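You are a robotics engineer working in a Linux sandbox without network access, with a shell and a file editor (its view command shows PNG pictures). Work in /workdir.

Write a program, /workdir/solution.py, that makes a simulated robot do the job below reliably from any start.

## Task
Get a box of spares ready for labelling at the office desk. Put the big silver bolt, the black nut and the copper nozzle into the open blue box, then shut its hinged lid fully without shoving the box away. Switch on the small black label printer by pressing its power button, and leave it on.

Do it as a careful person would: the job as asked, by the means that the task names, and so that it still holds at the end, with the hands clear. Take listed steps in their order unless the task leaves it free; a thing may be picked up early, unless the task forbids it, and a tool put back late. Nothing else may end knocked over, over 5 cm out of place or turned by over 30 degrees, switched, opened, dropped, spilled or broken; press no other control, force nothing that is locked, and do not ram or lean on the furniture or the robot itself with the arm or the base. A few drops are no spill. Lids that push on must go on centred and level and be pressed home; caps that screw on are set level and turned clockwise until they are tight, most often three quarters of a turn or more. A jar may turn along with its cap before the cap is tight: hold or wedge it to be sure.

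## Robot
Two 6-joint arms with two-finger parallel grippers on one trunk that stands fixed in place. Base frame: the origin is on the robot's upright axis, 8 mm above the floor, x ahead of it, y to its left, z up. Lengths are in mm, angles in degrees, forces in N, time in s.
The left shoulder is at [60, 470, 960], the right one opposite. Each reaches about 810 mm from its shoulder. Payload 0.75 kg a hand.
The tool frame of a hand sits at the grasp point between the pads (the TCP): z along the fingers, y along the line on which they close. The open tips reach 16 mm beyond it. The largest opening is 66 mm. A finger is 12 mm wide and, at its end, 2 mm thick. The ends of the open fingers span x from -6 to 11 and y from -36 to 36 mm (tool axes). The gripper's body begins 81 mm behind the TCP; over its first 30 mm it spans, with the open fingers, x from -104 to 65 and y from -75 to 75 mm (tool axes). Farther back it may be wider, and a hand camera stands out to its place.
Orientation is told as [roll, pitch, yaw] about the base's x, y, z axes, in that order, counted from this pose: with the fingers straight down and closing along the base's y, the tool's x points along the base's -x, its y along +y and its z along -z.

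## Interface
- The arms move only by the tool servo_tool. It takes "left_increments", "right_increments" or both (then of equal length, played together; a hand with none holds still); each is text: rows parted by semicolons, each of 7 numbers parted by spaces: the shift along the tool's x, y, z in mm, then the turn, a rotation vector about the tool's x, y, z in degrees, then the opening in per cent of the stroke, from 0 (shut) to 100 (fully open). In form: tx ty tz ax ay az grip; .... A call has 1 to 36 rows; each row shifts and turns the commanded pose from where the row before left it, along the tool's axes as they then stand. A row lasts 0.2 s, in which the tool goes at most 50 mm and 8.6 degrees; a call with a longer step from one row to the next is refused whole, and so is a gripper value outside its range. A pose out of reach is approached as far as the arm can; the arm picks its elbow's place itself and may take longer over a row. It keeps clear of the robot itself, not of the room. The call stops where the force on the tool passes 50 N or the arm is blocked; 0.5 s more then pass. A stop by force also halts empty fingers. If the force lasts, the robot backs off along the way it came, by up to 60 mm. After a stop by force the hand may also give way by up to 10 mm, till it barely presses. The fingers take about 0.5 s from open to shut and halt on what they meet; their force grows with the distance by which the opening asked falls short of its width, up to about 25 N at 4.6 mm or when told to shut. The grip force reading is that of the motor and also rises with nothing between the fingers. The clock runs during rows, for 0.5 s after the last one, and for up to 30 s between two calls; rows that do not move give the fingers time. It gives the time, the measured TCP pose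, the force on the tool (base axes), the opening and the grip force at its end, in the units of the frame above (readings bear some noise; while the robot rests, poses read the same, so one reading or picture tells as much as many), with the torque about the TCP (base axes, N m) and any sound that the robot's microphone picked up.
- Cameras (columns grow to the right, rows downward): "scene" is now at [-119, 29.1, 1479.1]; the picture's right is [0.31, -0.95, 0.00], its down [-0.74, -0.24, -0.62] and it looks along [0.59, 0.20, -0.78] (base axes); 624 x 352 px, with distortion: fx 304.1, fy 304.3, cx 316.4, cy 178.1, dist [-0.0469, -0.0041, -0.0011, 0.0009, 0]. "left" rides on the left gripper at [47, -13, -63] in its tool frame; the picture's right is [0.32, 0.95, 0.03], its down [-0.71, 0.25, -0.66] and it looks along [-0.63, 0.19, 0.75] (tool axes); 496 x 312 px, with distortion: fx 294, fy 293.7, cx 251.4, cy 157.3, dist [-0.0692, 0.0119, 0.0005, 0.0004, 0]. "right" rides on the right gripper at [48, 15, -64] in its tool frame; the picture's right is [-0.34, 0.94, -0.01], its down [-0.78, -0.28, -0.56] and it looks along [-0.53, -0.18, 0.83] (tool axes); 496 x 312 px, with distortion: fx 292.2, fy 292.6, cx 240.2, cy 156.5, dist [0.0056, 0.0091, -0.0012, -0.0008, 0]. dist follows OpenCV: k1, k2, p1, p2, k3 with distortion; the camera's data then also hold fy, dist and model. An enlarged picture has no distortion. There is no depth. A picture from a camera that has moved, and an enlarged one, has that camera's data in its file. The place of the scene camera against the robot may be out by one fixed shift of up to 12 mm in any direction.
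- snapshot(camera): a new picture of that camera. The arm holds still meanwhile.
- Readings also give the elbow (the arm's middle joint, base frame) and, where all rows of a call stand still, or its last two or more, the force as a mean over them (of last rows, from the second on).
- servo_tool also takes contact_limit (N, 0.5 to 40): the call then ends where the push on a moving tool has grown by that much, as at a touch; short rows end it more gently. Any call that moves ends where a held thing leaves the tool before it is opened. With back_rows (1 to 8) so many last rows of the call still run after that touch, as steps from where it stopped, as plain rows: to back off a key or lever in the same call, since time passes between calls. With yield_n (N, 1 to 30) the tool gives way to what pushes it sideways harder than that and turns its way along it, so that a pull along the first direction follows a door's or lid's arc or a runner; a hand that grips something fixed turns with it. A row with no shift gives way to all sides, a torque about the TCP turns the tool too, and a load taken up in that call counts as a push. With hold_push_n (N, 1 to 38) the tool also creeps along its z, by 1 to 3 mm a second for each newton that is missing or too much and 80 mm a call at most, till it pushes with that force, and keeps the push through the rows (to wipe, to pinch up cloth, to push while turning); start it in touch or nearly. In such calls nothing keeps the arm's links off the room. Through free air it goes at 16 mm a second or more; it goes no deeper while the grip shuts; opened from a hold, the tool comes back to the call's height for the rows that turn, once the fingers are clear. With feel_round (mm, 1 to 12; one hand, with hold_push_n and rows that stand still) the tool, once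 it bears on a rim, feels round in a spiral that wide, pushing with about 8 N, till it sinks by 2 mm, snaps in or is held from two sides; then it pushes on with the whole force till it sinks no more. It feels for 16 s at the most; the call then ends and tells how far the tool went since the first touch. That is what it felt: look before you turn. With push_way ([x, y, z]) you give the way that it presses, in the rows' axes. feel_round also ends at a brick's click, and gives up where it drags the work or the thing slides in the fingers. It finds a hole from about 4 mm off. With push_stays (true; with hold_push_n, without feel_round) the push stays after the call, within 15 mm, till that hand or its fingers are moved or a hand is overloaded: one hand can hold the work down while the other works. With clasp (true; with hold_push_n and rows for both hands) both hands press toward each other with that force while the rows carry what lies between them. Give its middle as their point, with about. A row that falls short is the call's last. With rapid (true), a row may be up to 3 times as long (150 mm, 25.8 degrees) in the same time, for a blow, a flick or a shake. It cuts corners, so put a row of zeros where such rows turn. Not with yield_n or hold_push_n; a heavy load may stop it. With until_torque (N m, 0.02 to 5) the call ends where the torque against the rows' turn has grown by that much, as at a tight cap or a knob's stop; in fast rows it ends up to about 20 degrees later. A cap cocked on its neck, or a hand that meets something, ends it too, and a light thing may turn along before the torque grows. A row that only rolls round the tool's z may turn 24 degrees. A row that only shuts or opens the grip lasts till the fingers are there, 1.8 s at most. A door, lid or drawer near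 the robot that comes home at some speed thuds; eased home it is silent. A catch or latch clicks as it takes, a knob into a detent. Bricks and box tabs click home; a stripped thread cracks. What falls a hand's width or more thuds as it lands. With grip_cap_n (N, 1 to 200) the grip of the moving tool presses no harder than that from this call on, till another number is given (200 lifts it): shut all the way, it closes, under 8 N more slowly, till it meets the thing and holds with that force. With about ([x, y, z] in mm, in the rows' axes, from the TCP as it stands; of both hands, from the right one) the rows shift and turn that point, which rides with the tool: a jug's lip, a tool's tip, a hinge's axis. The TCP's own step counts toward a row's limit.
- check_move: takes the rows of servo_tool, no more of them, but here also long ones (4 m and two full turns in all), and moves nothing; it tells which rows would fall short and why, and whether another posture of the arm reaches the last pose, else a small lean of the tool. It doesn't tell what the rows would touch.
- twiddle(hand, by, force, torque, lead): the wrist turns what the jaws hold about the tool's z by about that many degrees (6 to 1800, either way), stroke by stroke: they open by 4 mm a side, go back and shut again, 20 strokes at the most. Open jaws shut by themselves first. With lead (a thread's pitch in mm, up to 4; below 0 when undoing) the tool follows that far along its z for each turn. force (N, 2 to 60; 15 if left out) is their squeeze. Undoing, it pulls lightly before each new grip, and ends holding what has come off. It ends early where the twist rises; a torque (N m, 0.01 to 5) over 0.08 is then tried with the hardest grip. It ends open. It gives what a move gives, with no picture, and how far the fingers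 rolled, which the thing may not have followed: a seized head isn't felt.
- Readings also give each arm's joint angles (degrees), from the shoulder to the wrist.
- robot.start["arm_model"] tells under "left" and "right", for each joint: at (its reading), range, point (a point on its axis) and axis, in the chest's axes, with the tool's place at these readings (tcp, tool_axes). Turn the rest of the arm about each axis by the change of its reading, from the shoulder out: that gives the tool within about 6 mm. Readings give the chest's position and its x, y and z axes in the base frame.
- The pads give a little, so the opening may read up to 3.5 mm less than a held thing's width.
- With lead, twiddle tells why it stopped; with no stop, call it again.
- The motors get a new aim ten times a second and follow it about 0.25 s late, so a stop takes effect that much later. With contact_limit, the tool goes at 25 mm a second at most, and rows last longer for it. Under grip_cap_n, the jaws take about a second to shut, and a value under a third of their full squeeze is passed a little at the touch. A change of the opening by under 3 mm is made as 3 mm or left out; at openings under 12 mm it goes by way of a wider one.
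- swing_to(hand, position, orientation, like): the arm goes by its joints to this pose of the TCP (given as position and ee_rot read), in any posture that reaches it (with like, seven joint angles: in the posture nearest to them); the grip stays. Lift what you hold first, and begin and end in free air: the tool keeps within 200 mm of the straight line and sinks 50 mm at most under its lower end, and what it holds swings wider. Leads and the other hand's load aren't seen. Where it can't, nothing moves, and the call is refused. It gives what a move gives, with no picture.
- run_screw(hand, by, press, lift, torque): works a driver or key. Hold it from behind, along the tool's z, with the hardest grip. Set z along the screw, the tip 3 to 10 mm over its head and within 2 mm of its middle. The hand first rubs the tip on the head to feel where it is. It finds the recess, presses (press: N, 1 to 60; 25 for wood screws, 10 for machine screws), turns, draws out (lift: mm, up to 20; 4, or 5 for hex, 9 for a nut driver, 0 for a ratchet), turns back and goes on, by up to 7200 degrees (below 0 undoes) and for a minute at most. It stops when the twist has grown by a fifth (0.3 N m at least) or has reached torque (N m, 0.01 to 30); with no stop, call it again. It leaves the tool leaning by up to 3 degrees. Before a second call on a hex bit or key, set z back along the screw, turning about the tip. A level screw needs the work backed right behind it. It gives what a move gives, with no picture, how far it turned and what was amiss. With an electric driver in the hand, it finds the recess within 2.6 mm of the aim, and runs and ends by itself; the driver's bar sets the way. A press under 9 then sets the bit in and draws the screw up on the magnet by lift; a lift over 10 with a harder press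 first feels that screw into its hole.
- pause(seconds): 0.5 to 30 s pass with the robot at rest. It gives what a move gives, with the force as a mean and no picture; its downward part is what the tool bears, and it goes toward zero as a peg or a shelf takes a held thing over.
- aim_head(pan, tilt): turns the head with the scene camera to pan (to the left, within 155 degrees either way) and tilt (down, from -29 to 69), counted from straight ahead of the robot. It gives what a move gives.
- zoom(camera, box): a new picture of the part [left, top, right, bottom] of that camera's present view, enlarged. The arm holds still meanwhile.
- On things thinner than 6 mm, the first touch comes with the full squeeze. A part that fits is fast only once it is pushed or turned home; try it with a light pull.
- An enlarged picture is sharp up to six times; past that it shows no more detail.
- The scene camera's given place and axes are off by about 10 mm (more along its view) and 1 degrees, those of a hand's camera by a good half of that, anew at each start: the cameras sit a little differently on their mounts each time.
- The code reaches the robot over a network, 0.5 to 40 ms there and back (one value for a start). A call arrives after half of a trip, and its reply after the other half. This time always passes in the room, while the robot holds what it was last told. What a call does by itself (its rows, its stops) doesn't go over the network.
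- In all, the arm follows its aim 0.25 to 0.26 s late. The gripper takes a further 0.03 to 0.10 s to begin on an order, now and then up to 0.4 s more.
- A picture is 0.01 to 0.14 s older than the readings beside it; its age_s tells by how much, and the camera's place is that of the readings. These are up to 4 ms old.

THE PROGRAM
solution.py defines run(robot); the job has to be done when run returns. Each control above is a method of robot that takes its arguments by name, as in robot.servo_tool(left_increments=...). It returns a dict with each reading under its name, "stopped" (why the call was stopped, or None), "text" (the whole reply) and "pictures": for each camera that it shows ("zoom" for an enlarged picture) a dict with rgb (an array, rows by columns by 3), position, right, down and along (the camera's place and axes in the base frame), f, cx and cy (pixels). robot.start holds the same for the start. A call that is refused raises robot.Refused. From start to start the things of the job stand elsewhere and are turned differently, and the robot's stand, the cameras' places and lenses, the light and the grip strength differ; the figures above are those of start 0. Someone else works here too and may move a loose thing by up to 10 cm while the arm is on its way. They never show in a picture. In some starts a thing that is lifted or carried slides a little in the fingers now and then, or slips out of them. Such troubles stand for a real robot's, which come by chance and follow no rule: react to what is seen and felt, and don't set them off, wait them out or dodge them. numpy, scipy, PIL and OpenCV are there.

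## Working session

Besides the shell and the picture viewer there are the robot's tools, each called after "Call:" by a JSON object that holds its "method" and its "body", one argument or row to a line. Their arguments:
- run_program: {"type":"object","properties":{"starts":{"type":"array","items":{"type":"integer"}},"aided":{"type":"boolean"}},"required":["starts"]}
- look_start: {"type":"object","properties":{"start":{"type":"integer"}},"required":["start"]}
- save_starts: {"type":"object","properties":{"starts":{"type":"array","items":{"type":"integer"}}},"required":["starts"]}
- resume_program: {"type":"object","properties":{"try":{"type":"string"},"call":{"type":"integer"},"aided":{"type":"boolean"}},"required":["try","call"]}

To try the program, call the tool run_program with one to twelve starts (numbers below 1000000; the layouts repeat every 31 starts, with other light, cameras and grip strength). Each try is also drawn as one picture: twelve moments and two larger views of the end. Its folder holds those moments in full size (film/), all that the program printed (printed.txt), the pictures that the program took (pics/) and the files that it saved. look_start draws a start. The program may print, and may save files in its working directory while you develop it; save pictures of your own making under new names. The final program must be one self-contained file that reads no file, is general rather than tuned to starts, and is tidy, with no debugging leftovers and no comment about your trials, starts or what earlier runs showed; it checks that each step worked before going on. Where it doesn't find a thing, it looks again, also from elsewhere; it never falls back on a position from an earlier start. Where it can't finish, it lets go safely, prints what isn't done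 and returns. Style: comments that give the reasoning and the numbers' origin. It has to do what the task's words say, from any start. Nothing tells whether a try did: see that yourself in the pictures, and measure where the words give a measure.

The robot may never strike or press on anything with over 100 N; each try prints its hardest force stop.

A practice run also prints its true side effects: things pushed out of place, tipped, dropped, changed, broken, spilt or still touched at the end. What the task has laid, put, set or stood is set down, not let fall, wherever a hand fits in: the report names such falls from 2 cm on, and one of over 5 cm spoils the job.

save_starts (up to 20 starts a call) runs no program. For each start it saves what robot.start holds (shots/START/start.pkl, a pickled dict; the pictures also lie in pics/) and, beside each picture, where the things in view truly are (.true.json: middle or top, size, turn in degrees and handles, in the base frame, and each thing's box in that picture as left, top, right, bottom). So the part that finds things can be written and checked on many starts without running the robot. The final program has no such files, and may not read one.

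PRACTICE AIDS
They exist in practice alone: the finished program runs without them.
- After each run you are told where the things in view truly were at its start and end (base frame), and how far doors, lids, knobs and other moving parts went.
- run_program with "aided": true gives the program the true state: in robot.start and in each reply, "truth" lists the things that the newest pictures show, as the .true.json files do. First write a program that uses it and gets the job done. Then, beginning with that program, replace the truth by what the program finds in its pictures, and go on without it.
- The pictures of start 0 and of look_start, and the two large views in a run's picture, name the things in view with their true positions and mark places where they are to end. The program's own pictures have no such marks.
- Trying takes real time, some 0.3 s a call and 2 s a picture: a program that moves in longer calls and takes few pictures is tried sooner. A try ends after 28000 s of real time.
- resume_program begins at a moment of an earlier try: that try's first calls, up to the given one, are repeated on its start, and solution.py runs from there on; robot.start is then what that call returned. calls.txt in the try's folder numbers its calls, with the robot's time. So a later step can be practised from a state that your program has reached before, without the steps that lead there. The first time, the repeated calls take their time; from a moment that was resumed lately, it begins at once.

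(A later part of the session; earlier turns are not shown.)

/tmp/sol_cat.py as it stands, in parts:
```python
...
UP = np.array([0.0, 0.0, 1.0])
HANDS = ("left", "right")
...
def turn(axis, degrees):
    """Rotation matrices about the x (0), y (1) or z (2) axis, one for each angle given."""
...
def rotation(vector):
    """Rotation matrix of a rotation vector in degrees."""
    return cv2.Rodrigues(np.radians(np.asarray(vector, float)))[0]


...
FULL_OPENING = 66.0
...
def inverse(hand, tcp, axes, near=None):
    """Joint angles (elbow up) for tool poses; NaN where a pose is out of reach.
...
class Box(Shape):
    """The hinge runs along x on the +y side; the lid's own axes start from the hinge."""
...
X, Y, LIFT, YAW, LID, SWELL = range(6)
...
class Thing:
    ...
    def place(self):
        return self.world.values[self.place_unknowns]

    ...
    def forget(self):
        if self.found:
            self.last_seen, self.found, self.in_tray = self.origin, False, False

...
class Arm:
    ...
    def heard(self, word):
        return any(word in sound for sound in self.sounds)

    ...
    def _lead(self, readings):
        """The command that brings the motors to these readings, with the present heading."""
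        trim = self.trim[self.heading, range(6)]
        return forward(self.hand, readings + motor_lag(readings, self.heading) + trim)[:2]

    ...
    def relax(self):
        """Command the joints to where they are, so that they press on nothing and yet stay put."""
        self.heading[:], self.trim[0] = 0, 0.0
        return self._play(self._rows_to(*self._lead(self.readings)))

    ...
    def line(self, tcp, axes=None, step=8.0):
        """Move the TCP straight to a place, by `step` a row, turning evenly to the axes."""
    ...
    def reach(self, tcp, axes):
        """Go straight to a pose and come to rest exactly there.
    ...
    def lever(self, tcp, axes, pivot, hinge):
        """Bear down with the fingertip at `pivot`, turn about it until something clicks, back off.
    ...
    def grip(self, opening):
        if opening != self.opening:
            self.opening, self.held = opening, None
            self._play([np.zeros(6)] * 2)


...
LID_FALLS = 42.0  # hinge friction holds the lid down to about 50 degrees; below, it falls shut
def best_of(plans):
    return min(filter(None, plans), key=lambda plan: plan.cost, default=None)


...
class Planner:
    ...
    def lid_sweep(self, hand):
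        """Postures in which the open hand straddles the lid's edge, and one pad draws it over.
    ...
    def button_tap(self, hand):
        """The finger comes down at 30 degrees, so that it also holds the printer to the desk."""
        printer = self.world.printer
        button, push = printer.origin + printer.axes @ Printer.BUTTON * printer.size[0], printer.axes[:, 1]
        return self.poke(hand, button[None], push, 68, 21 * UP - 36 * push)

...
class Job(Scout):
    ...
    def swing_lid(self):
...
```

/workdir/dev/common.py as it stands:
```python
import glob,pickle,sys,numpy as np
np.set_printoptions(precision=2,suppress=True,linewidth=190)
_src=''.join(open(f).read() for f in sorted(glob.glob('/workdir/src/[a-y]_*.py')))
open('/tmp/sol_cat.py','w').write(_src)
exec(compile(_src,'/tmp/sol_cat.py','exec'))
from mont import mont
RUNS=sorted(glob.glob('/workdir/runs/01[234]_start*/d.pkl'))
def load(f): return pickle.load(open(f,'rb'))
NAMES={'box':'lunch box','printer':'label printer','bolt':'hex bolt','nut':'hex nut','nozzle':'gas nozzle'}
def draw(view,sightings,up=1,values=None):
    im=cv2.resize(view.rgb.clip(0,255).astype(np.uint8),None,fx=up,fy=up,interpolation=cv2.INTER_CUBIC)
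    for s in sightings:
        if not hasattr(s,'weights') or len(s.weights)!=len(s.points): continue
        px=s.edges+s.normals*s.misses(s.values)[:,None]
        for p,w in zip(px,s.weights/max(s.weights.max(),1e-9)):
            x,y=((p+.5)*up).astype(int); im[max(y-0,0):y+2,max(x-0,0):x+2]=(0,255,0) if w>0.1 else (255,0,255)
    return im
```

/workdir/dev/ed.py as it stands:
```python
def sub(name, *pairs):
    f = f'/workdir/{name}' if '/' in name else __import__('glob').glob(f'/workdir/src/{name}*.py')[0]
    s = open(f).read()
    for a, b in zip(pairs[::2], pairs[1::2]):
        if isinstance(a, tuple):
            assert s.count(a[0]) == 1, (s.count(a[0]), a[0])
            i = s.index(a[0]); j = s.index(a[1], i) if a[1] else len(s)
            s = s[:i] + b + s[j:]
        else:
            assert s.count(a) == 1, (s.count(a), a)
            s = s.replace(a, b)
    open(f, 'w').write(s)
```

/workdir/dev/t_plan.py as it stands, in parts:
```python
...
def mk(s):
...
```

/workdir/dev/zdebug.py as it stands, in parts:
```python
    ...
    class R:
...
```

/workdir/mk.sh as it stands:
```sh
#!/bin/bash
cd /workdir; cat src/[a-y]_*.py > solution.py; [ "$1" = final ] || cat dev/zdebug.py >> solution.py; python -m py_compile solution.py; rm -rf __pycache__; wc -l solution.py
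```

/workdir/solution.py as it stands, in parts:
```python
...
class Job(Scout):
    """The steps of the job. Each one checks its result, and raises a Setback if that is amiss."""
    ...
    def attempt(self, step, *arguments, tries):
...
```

View /workdir/dev/m.png

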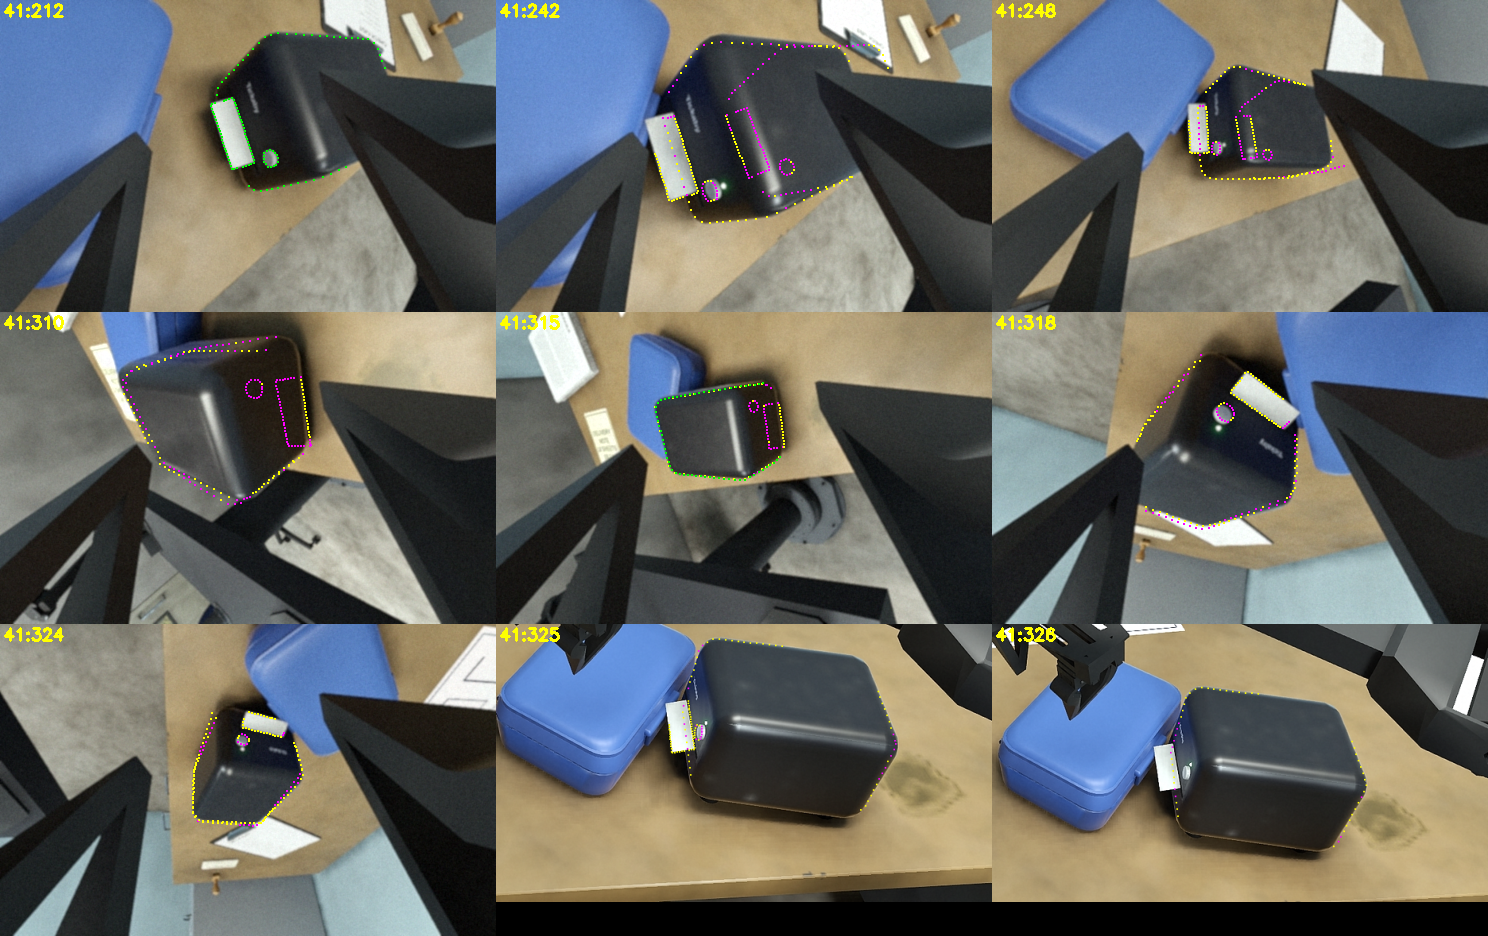

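```bash
cd /workdir/dev; python - <<'EOF'
from ed import sub
sub('f_', ('    def lever(', '    def grip('), '''    def lever(self, tcp, axes, pivot, hinge):
        """Bear down with the fingertip at `pivot`, turn about it until it clicks, and back off.

        Even where the arm is softest, aiming 30 mm too low presses with some 12 N.
        """
        start, depth, angle = self.pose, 0, 0
        self.sounds.clear()
        going = self.line(tcp + 16 * UP, axes) and self.reach(tcp + 5 * UP, axes)
        while going and angle < self.LEVERAGE and not self.heard("click"):
            if angle or self.rests or depth >= 30:
                angle += 2
            else:
                depth += 5
            swing = rotation(angle * hinge)
            aim = pivot + swing @ (tcp - pivot) - depth * UP
            joints = inverse(self.hand, aim, swing @ axes, near=self.joints)
            going = not np.isnan(joints).any() and self.follow([joints])
        self.relax()
        self.grip(FULL_OPENING)  # or a corner wedged between the fingers would come along
        self.line(*start)

''',
'def _play(self, rows, rapid=False):','def _play(self, rows):',
', rapid=rapid)',')',
'def _rows_to(self, tcp, axes, rapid=False):','def _rows_to(self, tcp, axes):',
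'50 mm and 8.6 degrees each, or thrice that.','at most 50 mm and 8.6 degrees each.',
' / (3 if rapid else 1)','',
'def follow(self, path, rapid=False):','def follow(self, path):',
'self._lead(readings), rapid)','self._lead(readings))',
'self._play(rows, rapid)','self._play(rows)')
sub('h_', ('    def button_tap(', None), '\n',
('    def lid_sweep(', '        lids = box.axes'), '''    def lid_sweep(self, hand):
        """Postures in which the open hand straddles the lid's edge, and one pad draws it over.

        The pad follows the edge's arc, so it does not rub on it; rubbing would drag the box along.
        A side edge serves only to bring a far front edge within reach: there the lid must not be
        let fall, for it would hook on the lower finger.
        """
        front, side = 5 - Box.LID_WIDTH, Box.HALF_LENGTH - 5
        edges = [((x, front), (0, 1, 0), share, LID_FALLS)
                 for x in range(-72, 73, 24) for share in (0, 0.6)]
        if self.world.box.place[LID] > LID_STANDS + 10:
            edges += [((k * side, y), (-k, 0, 0), 0.8, LID_STANDS)
                      for k in (-1, 1) for y in (-112, -90, -68)]
        return best_of(self._sweep(hand, *edge) for edge in edges)

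    def _sweep(self, hand, spot, inward, share, last):
        """The same for one spot of the lid's edge; the hand turns by a share of the lid's turn."""
        box = self.world.box
        angles = np.linspace(box.place[LID] + 6, last, 12)
        afterwards = [last] if last == LID_STANDS else [last, 30, 15, Box.AJAR]
''',
'-75 * inward[0]','-45 * inward[0]',
'angles[1:], LID_FALLS]','angles[1:], last]',
"twisting = 20 * (spot[0] / 100) ** 4  # a pull far off the middle may turn the box","twisting = 30 * (spot[0] / 100) ** 4  # a pull far off the middle may turn the box",
"for k, angle in ((0, angles[0]), (-1, LID_FALLS), (-1, 30), (-1, 15), (-1, 0))]","for k, angle in [(0, angles[0])] + [(-1, angle) for angle in afterwards]]",
"cost=cost, spot=spot)","cost=cost, lid=afterwards[-1], spot=spot)",
"LID_FALLS = 42.0  # hinge friction holds the lid down to about 50 degrees; below, it falls shut",
"LID_STANDS, LID_FALLS = 70.0, 42.0  # the hinge's friction holds the lid down to about 50 degrees")
sub('j_', '''        # Each tap is harder than the last and slides the printer by up to 0.8 of its depth.
        self.tap_depths = [15, 20, 25]
''','', 'np.r_[box.place[:LID], Box.AJAR])','np.r_[box.place[:LID], plan.lid])',
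'''        if box.place[LID] > 60:
            self.swing_lid()
''','''        for _ in range(2):
            if box.place[LID] > 60:
                self.swing_lid()
''')
EOF
cd ..; bash mk.sh; cat dev/t_lid.py; sed -n 1,30p dev/t_plan.py
```

```text
2369 solution.py
from t_plan import *
def job(a):
    s,k=a; w,P=mk(s); rng=np.random.default_rng(s*100+k)
    for p in w.parts: p.forget()
    if k: w.values[w.box.place_unknowns]+=np.r_[(turn(2,rng.uniform(0,360))[0,:2]*rng.uniform(40,100)),0,rng.uniform(-20,20),0]
    t0=time.process_time(); p=best_of(map(P.lid_sweep,HANDS))
    w.values[w.box.place_unknowns[4]]=3; q=best_of(map(P.lid_press,HANDS))
    return ('%s%.0f%s'%(p.hand[0],p.cost,'S'*(abs(p.spot[0])>90)) if p else 'NONE')+'/'+('%.0f'%q.cost if q else 'NONE')
if __name__=='__main__':
    n=int(sys.argv[1])
    with Pool(2) as p: R=p.map(job,[(s,k) for s in range(31) for k in range(n)])
    for s in range(31): print(s,*R[s*n:s*n+n],end=' | ' if n<3 else '\n')
import os; os.environ['OMP_NUM_THREADS']=os.environ['OPENBLAS_NUM_THREADS']='1'
from common import *
import json,time
from multiprocessing import Pool
def truth(s):
    T={}
    for k in [s]+[int(d) for d in os.listdir('/workdir/shots') if int(d)%31==s]:
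        for c in ['scene','left','right']:
            for t in json.load(open(f'/workdir/shots/{k}/pics/000_{c}.true.json'))['things']: T.setdefault(t['name'],t)
    for f in RUNS:
        if int(f[23:26])%31==s:
            for n,t in load(f)['T'].items(): T.setdefault(n,t)
    if 'label printer' not in T and 'label printer power button' in T:
        b=T['label printer power button']; yaw=bearing(np.array(b['axis']))-90
        T['label printer']=dict(yaw=yaw,centre=np.array(b['centre'])-turn(2,yaw)@[35.2,-87,0])
    return T
def mk(s):
    T=truth(s); w=World(); w.values[w.desk_unknown]=T['lunch box']['foot_top_z'][0]
    for th in w.things:
        t=T.get(NAMES[th.name])
        if t: th.suppose(th.shape,[*t['centre'][:2],0,t['yaw']+30*(th.name=='nut')+180*(th.name=='bolt'),105*(th is w.box)])
    for th in w.things:
        if th.found:
            w.sites.append(th.origin); z=T[NAMES[th.name]].get('size',[1,1,1])
            w.values[th.size_unknowns]={'box':(z[0]/210,1),'printer':(1,1),'bolt':(z[0]/93,1),'nut':(z[0]/33,1),'nozzle':(z[0]/22,z[2]/60/(z[0]/22))}[th.name]
    return w,Planner(w,{h:Plan(joints=np.array([0,-10,100,0,90,0.])) for h in HANDS})
def job(s):
    w,P=mk(s); out='%2d '%s
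    for part in w.parts:
        if not part.found: out+=part.name+' ? | '; continue
```

```bash
cd /workdir/dev; cat > t_lid.py <<'EOF'
from t_plan import *
def job(a):
    s,k=a; w,P=mk(s); rng=np.random.default_rng(s*100+k)
    for p in w.parts: p.forget()
    if k: w.values[w.box.place_unknowns]+=np.r_[(turn(2,rng.uniform(0,360))[0,:2]*rng.uniform(15,35)),0,rng.uniform(-8,8),0]
    f=lambda p:('%s%.0f%s'%(p.hand[0],p.cost,'S%d'%p.spot[1]*(abs(p.spot[0])>90)) if p else 'NONE')
    p=best_of(map(P.lid_sweep,HANDS)); out=f(p)
    if p and p.lid>60:
        w.values[w.box.place_unknowns[4]]=75; out+='>'+f(best_of(map(P.lid_sweep,HANDS)))
    return out
if __name__=='__main__':
    n=int(sys.argv[1]); S=[int(x) for x in sys.argv[2:]] or range(31)
    with Pool(2) as p: R=p.map(job,[(s,k) for s in S for k in range(n)])
    for i,s in enumerate(S): print(s,*R[i*n:i*n+n],end=' | ' if n<3 else '\n')
EOF
time python t_lid.py 1; echo; python t_lid.py 8 27 30 10 24
```

```text
0 l8 | 1 l8 | 2 l13 | 3 l23 | 4 r8 | 5 l8 | 6 l8 | 7 l12 | 8 l29 | 9 l9 | 10 r36 | 11 l20 | 12 r29 | 13 l37S-90>l34 | 14 l14 | 15 l12 | 16 l9 | 17 r20 | 18 l11 | 19 l23 | 20 l12 | 21 l18 | 22 l8 | 23 r21 | 24 l21 | 25 l14 | 26 l9 | 27 l48S-68>l14 | 28 l13 | 29 r33 | 30 r43S-90>l12 | 
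27 l48S-68>l14 l48S-68>l13 l45S-112>l13 l56S-68>l14 l39S-68>l13 l48S-68>l14 l36 l39S-68>l14
30 r43S-90>l12 l82S-112>l15 r43S-90>l15 r47S-90>l17 r70S-112>l13 r44S-90>l18 r49S-112>l15 r38
10 r36 r47S-68>r9 r23 r34 r51S-68>r10 r47S-68>r9 r30 r38
24 l21 l23 l23 l20 l21 l20 l20 l24
real	0m13.006s
user	0m23.986s
sys	0m0.259s
```

```bash
cd /workdir/dev; python - <<'EOF'
from ed import sub
sub('h_', "twisting = 30 * (spot[0] / 100) ** 4  # a pull far off the middle may turn the box",
"# A pull far off the middle may turn the box, and a side sweep needs a second one.\n        drawbacks = 20 * (spot[0] / 100) ** 4 + 30 * (last == LID_STANDS)", "+ twisting", "+ drawbacks")
EOF
cd ..; bash mk.sh; cd dev; python t_lid.py 4 27 30 10 13; cd ..; cat > dev/x_lid.py <<'EOF'


def _work(self):
    self.attempt(self.clear_the_view, tries=3)
    for thing in self.world.things:
        self.attempt(self.find, thing, tries=1)
    return [n.__name__ for n in (self.shut_lid, self.switch_on) if not self.attempt(n, tries=3)]
Job.work = _work
EOF
cat src/[a-y]_*.py dev/x_lid.py dev/zdebug.py > solution.py
```

```text
2370 solution.py
27 l68S-68>l13 l68S-68>l12 l64S-112>l13 l76S-68>l13
30 r62S-90>l12 l101S-112>l15 r63S-90>l15 r67S-90>l17
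10 r34 r50 r20 r31
13 l40 l43 l28 l26
```

Call:
{"method": "run_program", "body": {
  "starts": [41,58,30,72],
  "aided": true
}}

```text
start 41: the program crashed; ended at 0 s after 0 calls; force stops 0; side effects: none; picture: runs/035_start41/film.png
truly, at the start (base frame, mm): hex bolt middle [423.0, -86.0, 757.0], turned 18.0 degrees; lunch box middle [571.0, -267.0, 764.0], turned -43.0 degrees; hex nut middle [544.0, -27.0, 750.0], turned 160.0 degrees; gas nozzle middle [400.0, -195.0, 773.0], turned 144.0 degrees; lunch box lid middle [651.0, -181.0, 856.0], turned to 105.0 degrees (shut 0.0, open 105.0); label printer power button middle [454.0, -396.0, 825.0], slid to -0.0 (shut 0.0, open 2.0); label printer middle [474.0, -488.0, 807.0], turned 170.0 degrees; delivery note middle [546.0, 142.0, 742.0], its own corners [[454.0, 231.0, 742.0], [431.0, 85.0, 742.0], [638.0, 53.0, 742.0], [661.0, 199.0, 742.0]], 100% lying open
truly, at the end (base frame, mm): hex bolt middle [423.0, -86.0, 757.0], turned 18.0 degrees; lunch box middle [571.0, -267.0, 764.0], turned -43.0 degrees; hex nut middle [544.0, -27.0, 750.0], turned 160.0 degrees; gas nozzle middle [400.0, -195.0, 773.0], turned 144.0 degrees; lunch box lid middle [651.0, -181.0, 856.0], turned to 105.0 degrees (shut 0.0, open 105.0); label printer power button middle [454.0, -396.0, 825.0], slid to -0.0 (shut 0.0, open 2.0); label printer middle [474.0, -488.0, 807.0], turned 170.0 degrees; delivery note middle [546.0, 142.0, 742.0], its own corners [[454.0, 231.0, 742.0], [431.0, 85.0, 742.0], [638.0, 53.0, 742.0], [661.0, 199.0, 742.0]], 100% lying open
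truly, parts that move: lunch box lid turns from 0 (shut) to 105 (open) degrees: 105 at the start, 105 to 105 on the way, 105 at the end; label printer power button slides from 0 (shut) to 2 (open) mm: -0 at the start, -0 to -0 on the way, -0 at the end
Traceback (most recent call last):
  File "solution.py", line 2368, in run
    hook(Arm, 'tap', after=lambda r, a, *x, **k: log('    tapped', x[-1]))
    ~~~~^^^^^^^^^^^^^^^^^^^^^^^^^^^^^^^^^^^^^^^^^^^^^^^^^^^^^^^^^^^^^^^^^^
  File "solution.py", line 2322, in hook
    f = getattr(cls, name)
AttributeError: type object 'Arm' has no attribute 'tap'

start 58: the program crashed; ended at 0 s after 0 calls; force stops 0; side effects: none; picture: runs/035_start58/film.png
truly, at the start (base frame, mm): hex bolt middle [356.0, 146.0, 755.0], turned 11.0 degrees; lunch box middle [602.0, 148.0, 763.0], turned -85.0 degrees; hex nut middle [363.0, 292.0, 748.0], turned 157.0 degrees; gas nozzle middle [402.0, 85.0, 769.0], turned 112.0 degrees; lunch box lid middle [722.0, 158.0, 858.0], turned to 105.0 degrees (shut 0.0, open 105.0); label printer power button middle [597.0, -190.0, 823.0], slid to -0.0 (shut 0.0, open 2.0); delivery note middle [260.0, 434.0, 741.0], its own corners [[132.0, 439.0, 740.0], [212.0, 315.0, 740.0], [388.0, 429.0, 740.0], [308.0, 553.0, 740.0]], 100% lying open
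truly, at the end (base frame, mm): hex bolt middle [356.0, 146.0, 755.0], turned 11.0 degrees; lunch box middle [602.0, 148.0, 763.0], turned -85.0 degrees; hex nut middle [363.0, 292.0, 748.0], turned 157.0 degrees; gas nozzle middle [402.0, 85.0, 769.0], turned 112.0 degrees; lunch box lid middle [722.0, 158.0, 858.0], turned to 105.0 degrees (shut 0.0, open 105.0); label printer power button middle [597.0, -190.0, 823.0], slid to -0.0 (shut 0.0, open 2.0); delivery note middle [260.0, 434.0, 741.0], its own corners [[132.0, 439.0, 740.0], [212.0, 315.0, 740.0], [388.0, 429.0, 740.0], [308.0, 553.0, 740.0]], 100% lying open
truly, parts that move: lunch box lid turns from 0 (shut) to 105 (open) degrees: 105 at the start, 105 to 105 on the way, 105 at the end; label printer power button slides from 0 (shut) to 2 (open) mm: -0 at the start, -0 to -0 on the way, -0 at the end
Traceback (most recent call last):
  File "solution.py", line 2368, in run
    hook(Arm, 'tap', after=lambda r, a, *x, **k: log('    tapped', x[-1]))
    ~~~~^^^^^^^^^^^^^^^^^^^^^^^^^^^^^^^^^^^^^^^^^^^^^^^^^^^^^^^^^^^^^^^^^^
  File "solution.py", line 2322, in hook
    f = getattr(cls, name)
AttributeError: type object 'Arm' has no attribute 'tap'

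start 30: the program crashed; ended at 0 s after 0 calls; force stops 0; side effects: none; picture: runs/035_start30/film.png
truly, at the start (base frame, mm): hex bolt middle [381.0, 71.0, 756.0], turned 3.0 degrees; lunch box middle [541.0, 179.0, 764.0], turned -116.0 degrees; hex nut middle [313.0, 163.0, 749.0], turned 20.0 degrees; gas nozzle middle [501.0, 3.0, 773.0], turned 4.0 degrees; lunch box lid middle [647.0, 126.0, 857.0], turned to 105.0 degrees (shut 0.0, open 105.0); delivery note middle [212.0, 388.0, 742.0], its own corners [[85.0, 377.0, 741.0], [180.0, 264.0, 741.0], [340.0, 399.0, 741.0], [245.0, 512.0, 741.0]], 100% lying open
truly, at the end (base frame, mm): hex bolt middle [381.0, 71.0, 756.0], turned 3.0 degrees; lunch box middle [541.0, 179.0, 764.0], turned -116.0 degrees; hex nut middle [313.0, 163.0, 749.0], turned 20.0 degrees; gas nozzle middle [501.0, 3.0, 773.0], turned 4.0 degrees; lunch box lid middle [647.0, 126.0, 857.0], turned to 105.0 degrees (shut 0.0, open 105.0); delivery note middle [212.0, 388.0, 742.0], its own corners [[85.0, 377.0, 741.0], [180.0, 264.0, 741.0], [340.0, 399.0, 741.0], [245.0, 512.0, 741.0]], 100% lying open
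truly, parts that move: lunch box lid turns from 0 (shut) to 105 (open) degrees: 105 at the start, 105 to 105 on the way, 105 at the end
Traceback (most recent call last):
  File "solution.py", line 2368, in run
    hook(Arm, 'tap', after=lambda r, a, *x, **k: log('    tapped', x[-1]))
    ~~~~^^^^^^^^^^^^^^^^^^^^^^^^^^^^^^^^^^^^^^^^^^^^^^^^^^^^^^^^^^^^^^^^^^
  File "solution.py", line 2322, in hook
    f = getattr(cls, name)
AttributeError: type object 'Arm' has no attribute 'tap'

start 72: the program crashed; ended at 0 s after 0 calls; force stops 0; side effects: none; picture: runs/035_start72/film.png
truly, at the start (base frame, mm): hex bolt middle [423.0, -86.0, 757.0], turned 18.0 degrees; lunch box middle [572.0, -267.0, 764.0], turned -43.0 degrees; hex nut middle [544.0, -27.0, 750.0], turned 160.0 degrees; gas nozzle middle [400.0, -195.0, 773.0], turned 144.0 degrees; lunch box lid middle [651.0, -181.0, 856.0], turned to 105.0 degrees (shut 0.0, open 105.0); label printer power button middle [454.0, -395.0, 825.0], slid to -0.0 (shut 0.0, open 2.0); label printer middle [474.0, -487.0, 807.0], turned 170.0 degrees; delivery note middle [546.0, 142.0, 742.0], its own corners [[453.0, 232.0, 742.0], [431.0, 86.0, 742.0], [638.0, 53.0, 742.0], [661.0, 199.0, 742.0]], 100% lying open
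truly, at the end (base frame, mm): hex bolt middle [423.0, -86.0, 757.0], turned 18.0 degrees; lunch box middle [572.0, -267.0, 764.0], turned -43.0 degrees; hex nut middle [544.0, -27.0, 750.0], turned 160.0 degrees; gas nozzle middle [400.0, -195.0, 773.0], turned 144.0 degrees; lunch box lid middle [651.0, -181.0, 856.0], turned to 105.0 degrees (shut 0.0, open 105.0); label printer power button middle [454.0, -395.0, 825.0], slid to -0.0 (shut 0.0, open 2.0); label printer middle [474.0, -487.0, 807.0], turned 170.0 degrees; delivery note middle [546.0, 142.0, 742.0], its own corners [[453.0, 232.0, 742.0], [431.0, 86.0, 742.0], [638.0, 53.0, 742.0], [661.0, 199.0, 742.0]], 100% lying open
truly, parts that move: lunch box lid turns from 0 (shut) to 105 (open) degrees: 105 at the start, 105 to 105 on the way, 105 at the end; label printer power button slides from 0 (shut) to 2 (open) mm: -0 at the start, -0 to -0 on the way, -0 at the end
Traceback (most recent call last):
  File "solution.py", line 2368, in run
    hook(Arm, 'tap', after=lambda r, a, *x, **k: log('    tapped', x[-1]))
    ~~~~^^^^^^^^^^^^^^^^^^^^^^^^^^^^^^^^^^^^^^^^^^^^^^^^^^^^^^^^^^^^^^^^^^
  File "solution.py", line 2322, in hook
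    f = getattr(cls, name)
AttributeError: type object 'Arm' has no attribute 'tap'
```

```bash
cd /workdir; sed -i "/hook(Arm, 'tap'/d; s/        f = getattr(cls, name)/        if not hasattr(cls, name): return\n        f = getattr(cls, name)/; s/p\.spot/getattr(p,'spot',p.lid)/; s/p\.spin/getattr(p,'spin','')/" dev/zdebug.py; cat src/[a-y]_*.py dev/x_lid.py dev/zdebug.py > solution.py; python -m py_compile solution.py; rm -rf __pycache__
```

```text
(no output)
```

Call:
{"method": "run_program", "body": {
  "starts": [41,58,30,72],
  "aided": true
}}

```text
start 41: the program ran to its end; ended at 139 s after 105 calls; force stops 0; side effects: none; picture: runs/036_start41/film.png
truly, at the start (base frame, mm): hex bolt middle [423.0, -86.0, 757.0], turned 18.0 degrees; lunch box middle [571.0, -267.0, 764.0], turned -43.0 degrees; hex nut middle [544.0, -27.0, 750.0], turned 160.0 degrees; gas nozzle middle [400.0, -195.0, 773.0], turned 144.0 degrees; lunch box lid middle [651.0, -181.0, 856.0], turned to 105.0 degrees (shut 0.0, open 105.0); label printer power button middle [454.0, -396.0, 825.0], slid to -0.0 (shut 0.0, open 2.0); label printer middle [474.0, -488.0, 807.0], turned 170.0 degrees; delivery note middle [546.0, 142.0, 742.0], its own corners [[454.0, 231.0, 742.0], [431.0, 85.0, 742.0], [638.0, 53.0, 742.0], [661.0, 199.0, 742.0]], 100% lying open
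truly, at the end (base frame, mm): hex bolt middle [423.0, -86.0, 757.0], turned 18.0 degrees; lunch box middle [572.0, -266.0, 764.0], turned -43.0 degrees; hex nut middle [544.0, -27.0, 750.0], turned 160.0 degrees; gas nozzle middle [400.0, -195.0, 773.0], turned 144.0 degrees; lunch box lid middle [570.0, -268.0, 812.0], turned to -0.0 degrees (shut 0.0, open 105.0); label printer power button middle [453.0, -396.0, 825.0], slid to -0.0 (shut 0.0, open 2.0)
truly, parts that move: lunch box lid turns from 0 (shut) to 105 (open) degrees: 105 at the start, -0 to 105 on the way, -0 at the end; label printer power button slides from 0 (shut) to 2 (open) mm: -0 at the start, -0 to 1.1 on the way, -0 at the end
The job is done.

start 58: the program ran to its end; ended at 262 s after 157 calls; force stops 0; side effects: none; picture: runs/036_start58/film.png
truly, at the start (base frame, mm): hex bolt middle [356.0, 146.0, 755.0], turned 11.0 degrees; lunch box middle [602.0, 148.0, 763.0], turned -85.0 degrees; hex nut middle [363.0, 292.0, 748.0], turned 157.0 degrees; gas nozzle middle [402.0, 85.0, 769.0], turned 112.0 degrees; lunch box lid middle [722.0, 158.0, 858.0], turned to 105.0 degrees (shut 0.0, open 105.0); label printer power button middle [597.0, -190.0, 823.0], slid to -0.0 (shut 0.0, open 2.0); delivery note middle [260.0, 434.0, 741.0], its own corners [[132.0, 439.0, 740.0], [212.0, 315.0, 740.0], [388.0, 429.0, 740.0], [308.0, 553.0, 740.0]], 100% lying open
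truly, at the end (base frame, mm): hex bolt middle [356.0, 146.0, 755.0], turned 11.0 degrees; lunch box middle [593.0, 151.0, 763.0], turned -76.0 degrees; hex nut middle [363.0, 292.0, 748.0], turned 157.0 degrees; gas nozzle middle [402.0, 85.0, 769.0], turned 112.0 degrees; lunch box lid middle [590.0, 150.0, 812.0], turned to -0.0 degrees (shut 0.0, open 105.0); label printer power button middle [598.0, -190.0, 823.0], slid to -0.0 (shut 0.0, open 2.0)
truly, parts that move: lunch box lid turns from 0 (shut) to 105 (open) degrees: 105 at the start, -0 to 105 on the way, -0 at the end; label printer power button slides from 0 (shut) to 2 (open) mm: -0 at the start, -0 to 2 on the way, -0 at the end
Setback: the lid still stands open
The job is done.

start 30: the program ran to its end; ended at 208 s after 139 calls; force stops 0; side effects: none; picture: runs/036_start30/film.png
truly, at the start (base frame, mm): hex bolt middle [381.0, 71.0, 756.0], turned 3.0 degrees; lunch box middle [541.0, 179.0, 764.0], turned -116.0 degrees; hex nut middle [313.0, 163.0, 749.0], turned 20.0 degrees; gas nozzle middle [501.0, 3.0, 773.0], turned 4.0 degrees; lunch box lid middle [647.0, 126.0, 857.0], turned to 105.0 degrees (shut 0.0, open 105.0); delivery note middle [212.0, 388.0, 742.0], its own corners [[85.0, 377.0, 741.0], [180.0, 264.0, 741.0], [340.0, 399.0, 741.0], [245.0, 512.0, 741.0]], 100% lying open
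truly, at the end (base frame, mm): hex bolt middle [381.0, 71.0, 756.0], turned 3.0 degrees; lunch box middle [542.0, 178.0, 764.0], turned -116.0 degrees; hex nut middle [313.0, 163.0, 749.0], turned 20.0 degrees; gas nozzle middle [501.0, 3.0, 773.0], turned 4.0 degrees; lunch box lid middle [539.0, 180.0, 812.0], turned to -0.0 degrees (shut 0.0, open 105.0); label printer power button middle [647.0, -207.0, 824.0], slid to -0.0 (shut 0.0, open 2.0)
truly, parts that move: lunch box lid turns from 0 (shut) to 105 (open) degrees: 105 at the start, -0 to 105 on the way, -0 at the end; label printer power button slides from 0 (shut) to 2 (open) mm: -0 at the start, -0 to 1.9 on the way, -0 at the end
The job is done.

start 72: the program ran to its end; ended at 140 s after 108 calls; force stops 0; side effects: none; picture: runs/036_start72/film.png
truly, at the start (base frame, mm): hex bolt middle [423.0, -86.0, 757.0], turned 18.0 degrees; lunch box middle [572.0, -267.0, 764.0], turned -43.0 degrees; hex nut middle [544.0, -27.0, 750.0], turned 160.0 degrees; gas nozzle middle [400.0, -195.0, 773.0], turned 144.0 degrees; lunch box lid middle [651.0, -181.0, 856.0], turned to 105.0 degrees (shut 0.0, open 105.0); label printer power button middle [454.0, -395.0, 825.0], slid to -0.0 (shut 0.0, open 2.0); label printer middle [474.0, -487.0, 807.0], turned 170.0 degrees; delivery note middle [546.0, 142.0, 742.0], its own corners [[453.0, 232.0, 742.0], [431.0, 86.0, 742.0], [638.0, 53.0, 742.0], [661.0, 199.0, 742.0]], 100% lying open
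truly, at the end (base frame, mm): hex bolt middle [423.0, -86.0, 757.0], turned 18.0 degrees; lunch box middle [574.0, -267.0, 764.0], turned -42.0 degrees; hex nut middle [544.0, -27.0, 750.0], turned 160.0 degrees; gas nozzle middle [400.0, -195.0, 773.0], turned 144.0 degrees; lunch box lid middle [572.0, -269.0, 812.0], turned to -0.0 degrees (shut 0.0, open 105.0); label printer power button middle [454.0, -396.0, 825.0], slid to -0.0 (shut 0.0, open 2.0)
truly, parts that move: lunch box lid turns from 0 (shut) to 105 (open) degrees: 105 at the start, -0 to 105 on the way, -0 at the end; label printer power button slides from 0 (shut) to 2 (open) mm: -0 at the start, -0 to 2 on the way, -0 at the end
The job is done.
```

```bash
cd /workdir; for s in 58 30; do echo == $s; sed -n '/shut_lid/,/switch_on/p' runs/036_start$s/log.txt | cut -c1-150 | grep -v -E "[-+?] (bolt|nut|printer|nozzle)|first| at \[|misfit|\? box|sweep None|inspect" | head -32; done; sed -n '/switch_on/,$p' runs/036_start41/log.txt | grep -E " at |EVENT|RELAX"| cut -c1-100
```

```text
== 58
 21    19 shut_lid MB 185
 21    19 swing_lid MB 185
 21    19     sweep ('left', 74, (-100.5, -68))
 28    42     + box  L v1.00 m0.85 w0.81 d0.40 c0.90 g0.82 z1.6 [609 134 743 274] lid 104.9/104.8 s1.074 tied err [  7.  -14.5   3.1]
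 31    49     + box  L v1.00 m0.84 w0.80 d0.40 c0.89 g0.77 z0.7 [606 134 738 274] lid 105.7/105.2 s1.075 tied err [  3.5 -13.7  -2.2]
 34    53     + box  L v0.86 m0.95 w0.92 d0.40 c0.83 g0.78 z0.6 [607 135 738 274] lid 105.4/105.3 s1.077 tied err [  5.5 -12.8  -2.5]
 40    58     + box  L v0.86 m0.96 w0.93 d0.40 c0.81 g0.82 z0.6 [608 135 737 274] lid 105.5/105.4 s1.078 tied err [  6.3 -12.8  -2.5]
 40    58     sweep ('left', 70, (-100.5, -68))
 47    73    TRUTH lunch box [602.0, 148.0, 763.0] -> [589.0, 136.0, 763.0] yaw -77.0 tilt 0 
 47    73    TRUTH lunch box lid [722.0, 158.0, 858.0] -> [706.0, 163.0, 858.0] yaw None tilt None 105.0
 49    80    TRUTH lunch box [589.0, 136.0, 763.0] -> [603.0, 167.0, 763.0] yaw -82.0 tilt 0 
 49    80    TRUTH lunch box lid [706.0, 163.0, 858.0] -> [721.0, 185.0, 858.0] yaw None tilt None 105.0
 53    94     + box  L v0.73 m0.92 w0.88 d0.40 c0.81 g0.78 z0.9 [609 154 738 277] lid 105.8/105.7 s1.078 tied err [  6.1 -13.2  -2. ]
 53    94 swing_lid MB 185
 53    94     sweep ('left', 68, (-100.5, -68))
 59    99     + box  L v0.85 m0.95 w0.90 d0.40 c0.80 g0.81 z0.4 [609 154 738 277] lid 105.3/105.4 s1.078 tied err [  6.5 -13.   -1.8]
 59    99     sweep ('left', 68, (-100.5, -68))
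 65   112    TRUTH lunch box [603.0, 167.0, 763.0] -> [591.0, 157.0, 763.0] yaw -74.0 tilt 0 
 65   112    TRUTH lunch box lid [721.0, 185.0, 858.0] -> [706.0, 189.0, 858.0] yaw None tilt None 104.8
 66   118    TRUTH lunch box lid [706.0, 189.0, 858.0] -> [706.0, 189.0, 858.0] yaw None tilt None 105.0
 67   118    TRUTH lunch box [591.0, 157.0, 763.0] -> [592.0, 152.0, 763.0] yaw -76.0 tilt 0 
 67   118    TRUTH lunch box lid [706.0, 189.0, 858.0] -> [708.0, 180.0, 858.0] yaw None tilt None 105.0
 71   132     + box  L v0.88 m0.91 w0.86 d0.40 c0.83 g0.76 z0.8 [599 140 738 282] lid 104.8/104.8 s1.078 tied err [  6.9 -12.3  -1.7]
 71   132   SETBACK in shut_lid the lid still stands open
 71   132 shut_lid MB 185
 71   132 swing_lid MB 185
 71   132     sweep ('left', 32, (-72, -136.5))
 75   135     + box  L v0.92 m0.77 w0.70 d0.40 c0.87 g0.68 z0.5 [599 139 739 283] lid 104.8/104.8 s1.077 tied err [  7.  -12.9  -1.2]
 75   135     sweep ('left', 32, (-72, -136.5))
 82   147    TRUTH lunch box lid [708.0, 180.0, 858.0] -> [590.0, 151.0, 816.0] yaw None tilt None 2.6
 88   163     + box  L v1.00 m0.99 w0.94 d0.40 c0.86 g1.00 z0.8 [598 140 739 282] lid 3.3/3.3 s1.076 tied err [  6.8 -11.9  -1.1]
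 89   165     grip left 0.0
== 30
 21    19 shut_lid MB 189
 21    19 swing_lid MB 189
 21    19     sweep ('left', 102, (-100.5, -112))
 21    19     sweep ('right', 48, (72, -136.5))
 27    44     + box  R v1.00 m0.93 w0.89 d0.40 c0.91 g0.76 z1.4 [542 181 742 244] lid 104.6/104.8 s1.054 tied err [0.9 1.8 1.3]
 31    53     + box  R v0.87 m0.81 w0.76 d0.40 c0.85 g0.64 z1.7 [541 182 746 244] lid 104.7/104.8 s1.053 tied err [0.3 2.6 4.7]
 35    58     + box  R v0.89 m0.93 w0.90 d0.40 c0.85 g0.74 z1.3 [542 182 743 244] lid 104.8/104.8 s1.056 tied err [1.3 3.1 2.4]
 39    63     + box  R v0.81 m0.96 w0.91 d0.40 c0.76 g0.73 z0.6 [541 182 743 244] lid 104.3/104.6 s1.056 tied err [0.1 2.7 1.8]
 39    63     sweep ('right', 64, (72, -136.5))
 47    79    TRUTH lunch box lid [647.0, 126.0, 857.0] -> [540.0, 180.0, 815.0] yaw None tilt None 2.5
 52    90     + box  R v0.82 m0.89 w0.82 d0.40 c0.88 g0.70 z0.3 [541 182 743 244] lid 3.5/3.5 s1.056 tied err [0.3 2.8 1.9]
 52    90 park right   MB 189
 61   112     + box  L v1.00 m0.86 w0.80 d0.40 c0.90 g0.96 z1.2 [536 185 742 245] lid 1.3/3.0 s1.056 tied err [-4.8  6.4  1.4]
 67   122     + box  L v1.00 m0.95 w0.90 d0.40 c0.88 g0.91 z1.6 [539 185 741 245] lid 2.2/2.7 s1.057 tied err [-2.1  6.4 -0.2]
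 70   127     + box  L v1.00 m0.99 w0.93 d0.40 c0.91 g0.90 z0.5 [542 184 742 244] lid 2.7/2.7 s1.060 tied err [1.3 4.7 0.6]
 75   131     + box  L v1.00 m0.99 w0.93 d0.40 c0.90 g0.90 z0.4 [542 184 741 244] lid 2.7/2.7 s1.060 tied err [1.2 4.7 0.5]
 76   132     grip left 0.0
 86   140     reach True [494.8 209.2 842.9] off [ 1.1 -0.2  0. ] F [-0.3  1.   3.2]
 86   140    TRUTH lunch box lid [540.0, 180.0, 815.0] -> [539.0, 180.0, 815.0] yaw None tilt None 2.2
 87   141    TRUTH lunch box lid [539.0, 180.0, 815.0] -> [539.0, 180.0, 813.0] yaw None tilt None 1.1
 88   142    TRUTH lunch box lid [539.0, 180.0, 813.0] -> [539.0, 180.0, 813.0] yaw None tilt None 0.8
 89   142    TRUTH lunch box lid [539.0, 180.0, 813.0] -> [539.0, 180.0, 812.0] yaw None tilt None 0.2
 90   143    EVENT servo_tool None click
 90   143    TRUTH lunch box lid [539.0, 180.0, 812.0] -> [539.0, 180.0, 812.0] yaw None tilt None -0.0
 91   144     pressed True
 98   152     + box  L v0.91 m0.84 w0.78 d0.40 c0.83 g0.78 z1.1 [542 185 740 244] lid 0.3/0.3 s1.061 tied err [-0.5  7.  -0.9]
 98   152 switch_on MB 189
 83   114       at [ 1.4  1.6 17.8] F [12.5  9.5 -5.7]
 84   115       at [ 0.4 -0.7  3.9] F [2.9 2.4 6. ]
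 85   116       at [-0.4  0.3  3.9] F [-11.5  -8.1   3. ]
 86   117       at [1.8 0.5 0.1] F [-10.7  -4.8  10.1]
 87   118       at [ 3.3  1.1 -1.2] F [-6.  -2.3 17.3]
 88   118       at [ 3.   0.5 -2.1] F [-12.5  -7.1  16. ]
 89   119       at [ 3.2 -0.3 -3.3] F [-13.1  -6.2  15.5]
 90   120       at [ 2.8 -0.3 -4.3] F [-12.   -6.4  15.7]
 91   121       at [ 2.9 -1.1 -5.4] F [-12.6  -7.8  16. ]
 92   121       at [ 2.9 -1.3 -6.4] F [-12.6  -7.3  17. ]
 93   122    EVENT servo_tool None click
 93   122       at [ 3.  -1.6 -7.4] F [-10.   -6.9  14.2]
 93   122     RELAX [-10.   -6.9  14.2]
 96   125       at [ 4.3 21.  27.8] F [ 0.4  1.6 -7.4]
```

```bash
cd /workdir; python dev/st.py 036_start58 41 52 left; python dev/st.py 036_start58 62 69 left; python dev/show.py 2 036_start58:46,47,64,65 >/dev/null
```

```text
41 swing 59.1 1 [0. 0. 0. 0. 0. 0.] q [20.4 27.  64.4 25.2 72.8 56.7] p [541.3, 204.0, 1018.6] F [0.7, -0.9, -1.7] w 65.9 
42 servo 68.4 36 [-143.    4.  142.   59.  -64.   50.] q [  5.2  44.8  75.5 -70.  -41.2  69.7] p [711.3, 286.4, 943.0] F [-20.9, 0.7, 3.3] w 65.9 
43 servo 71.7 14 [92. 29. 16. 12. 11. -7.] q [  1.8  61.3  57.8 -90.9 -53.7  89.3] p [710.7, 288.5, 846.3] F [-22.1, -0.2, 6.4] w 65.9 
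44 servo 72.4 1 [-2. -0. -1.  0. -0. -0.] q [  1.8  61.3  57.8 -90.9 -53.8  89.5] p [710.4, 288.3, 846.5] F [-18.2, -0.3, 5.5] w 65.9 
45 servo 73.1 1 [-1. -0. -1.  0. -0. -0.] q [  1.6  61.3  57.6 -91.  -54.1  89.8] p [710.6, 289.5, 848.0] F [-23.8, 0.0, 6.8] w 65.9 
48 servo 79.0 26 [ -6. -70. -33.   1. -15.  30.] q [  2.3  55.4  81.6 -65.9 -65.   32.7] p [649.7, 280.5, 850.6] F [18.3, -1.2, -12.4] w 65.9 
49 swing 79.7 1 [0. 0. 0. 0. 0. 0.] q [  2.3  55.4  81.6 -66.2 -65.   32.8] p [649.1, 280.8, 850.2] F [-6.4, -0.3, -0.5] w 65.9 
50 servo 88.2 36 [ -5.  79. -45. -40.  48.  -6.] q [ 14.3  31.1  90.7 -33.2  13.5  21.2] p [652.7, 345.0, 892.7] F [16.9, -4.7, -7.9] w 65.9 
51 servo 93.8 25 [ 108. -125. -142.   22.   62.  -48.] q [16.8 31.  58.  28.8 84.3 41.6] p [538.0, 225.4, 1018.1] F [-20.4, 4.8, -5.7] w 65.9 
52 servo 94.5 1 [ 1. -1. -0.  0.  0.  0.] q [16.8 31.2 57.4 28.9 84.8 41.5] p [538.1, 225.1, 1019.5] F [-23.2, 6.4, -8.2] w 65.9 
62 servo 111.2 5 [33. 11. 13. -1.  2.  3.] q [ -0.3  57.7  65.3 -87.6 -52.8  84.6] p [702.6, 313.9, 846.1] F [-14.5, 0.8, 6.2] w 65.9 
63 servo 111.9 1 [-1. -2. -0.  0. -0. -0.] q [ -0.3  57.7  65.2 -87.8 -53.1  85.1] p [702.1, 313.4, 847.1] F [-22.6, -1.3, 6.7] w 65.9 
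66 servo 117.7 26 [ -6. -67. -34.   1. -15.  30.] q [  1.   53.2  86.6 -63.4 -64.8  29.9] p [643.3, 298.2, 850.3] F [17.1, -1.4, -11.9] w 65.9 
67 swing 118.4 1 [0. 0. 0. 0. 0. 0.] q [  1.   53.2  86.6 -63.6 -64.9  29.9] p [642.7, 298.1, 850.2] F [-6.5, 1.0, -0.5] w 65.9 
68 servo 127.6 36 [-175.   -4.   55.  -18.   34.   41.] q [ 23.9  26.   86.1 -49.    5.   -4.7] p [653.5, 221.5, 1006.0] F [6.9, -1.1, -6.3] w 65.9 
69 servo 131.1 15 [   3.  -79. -109.   27.   30.   38.] q [ 38.9  19.5  76.5 -31.   68.5 -52.9] p [517.9, 224.2, 1025.5] F [0.3, 1.3, -8.3] w 65.9 
```

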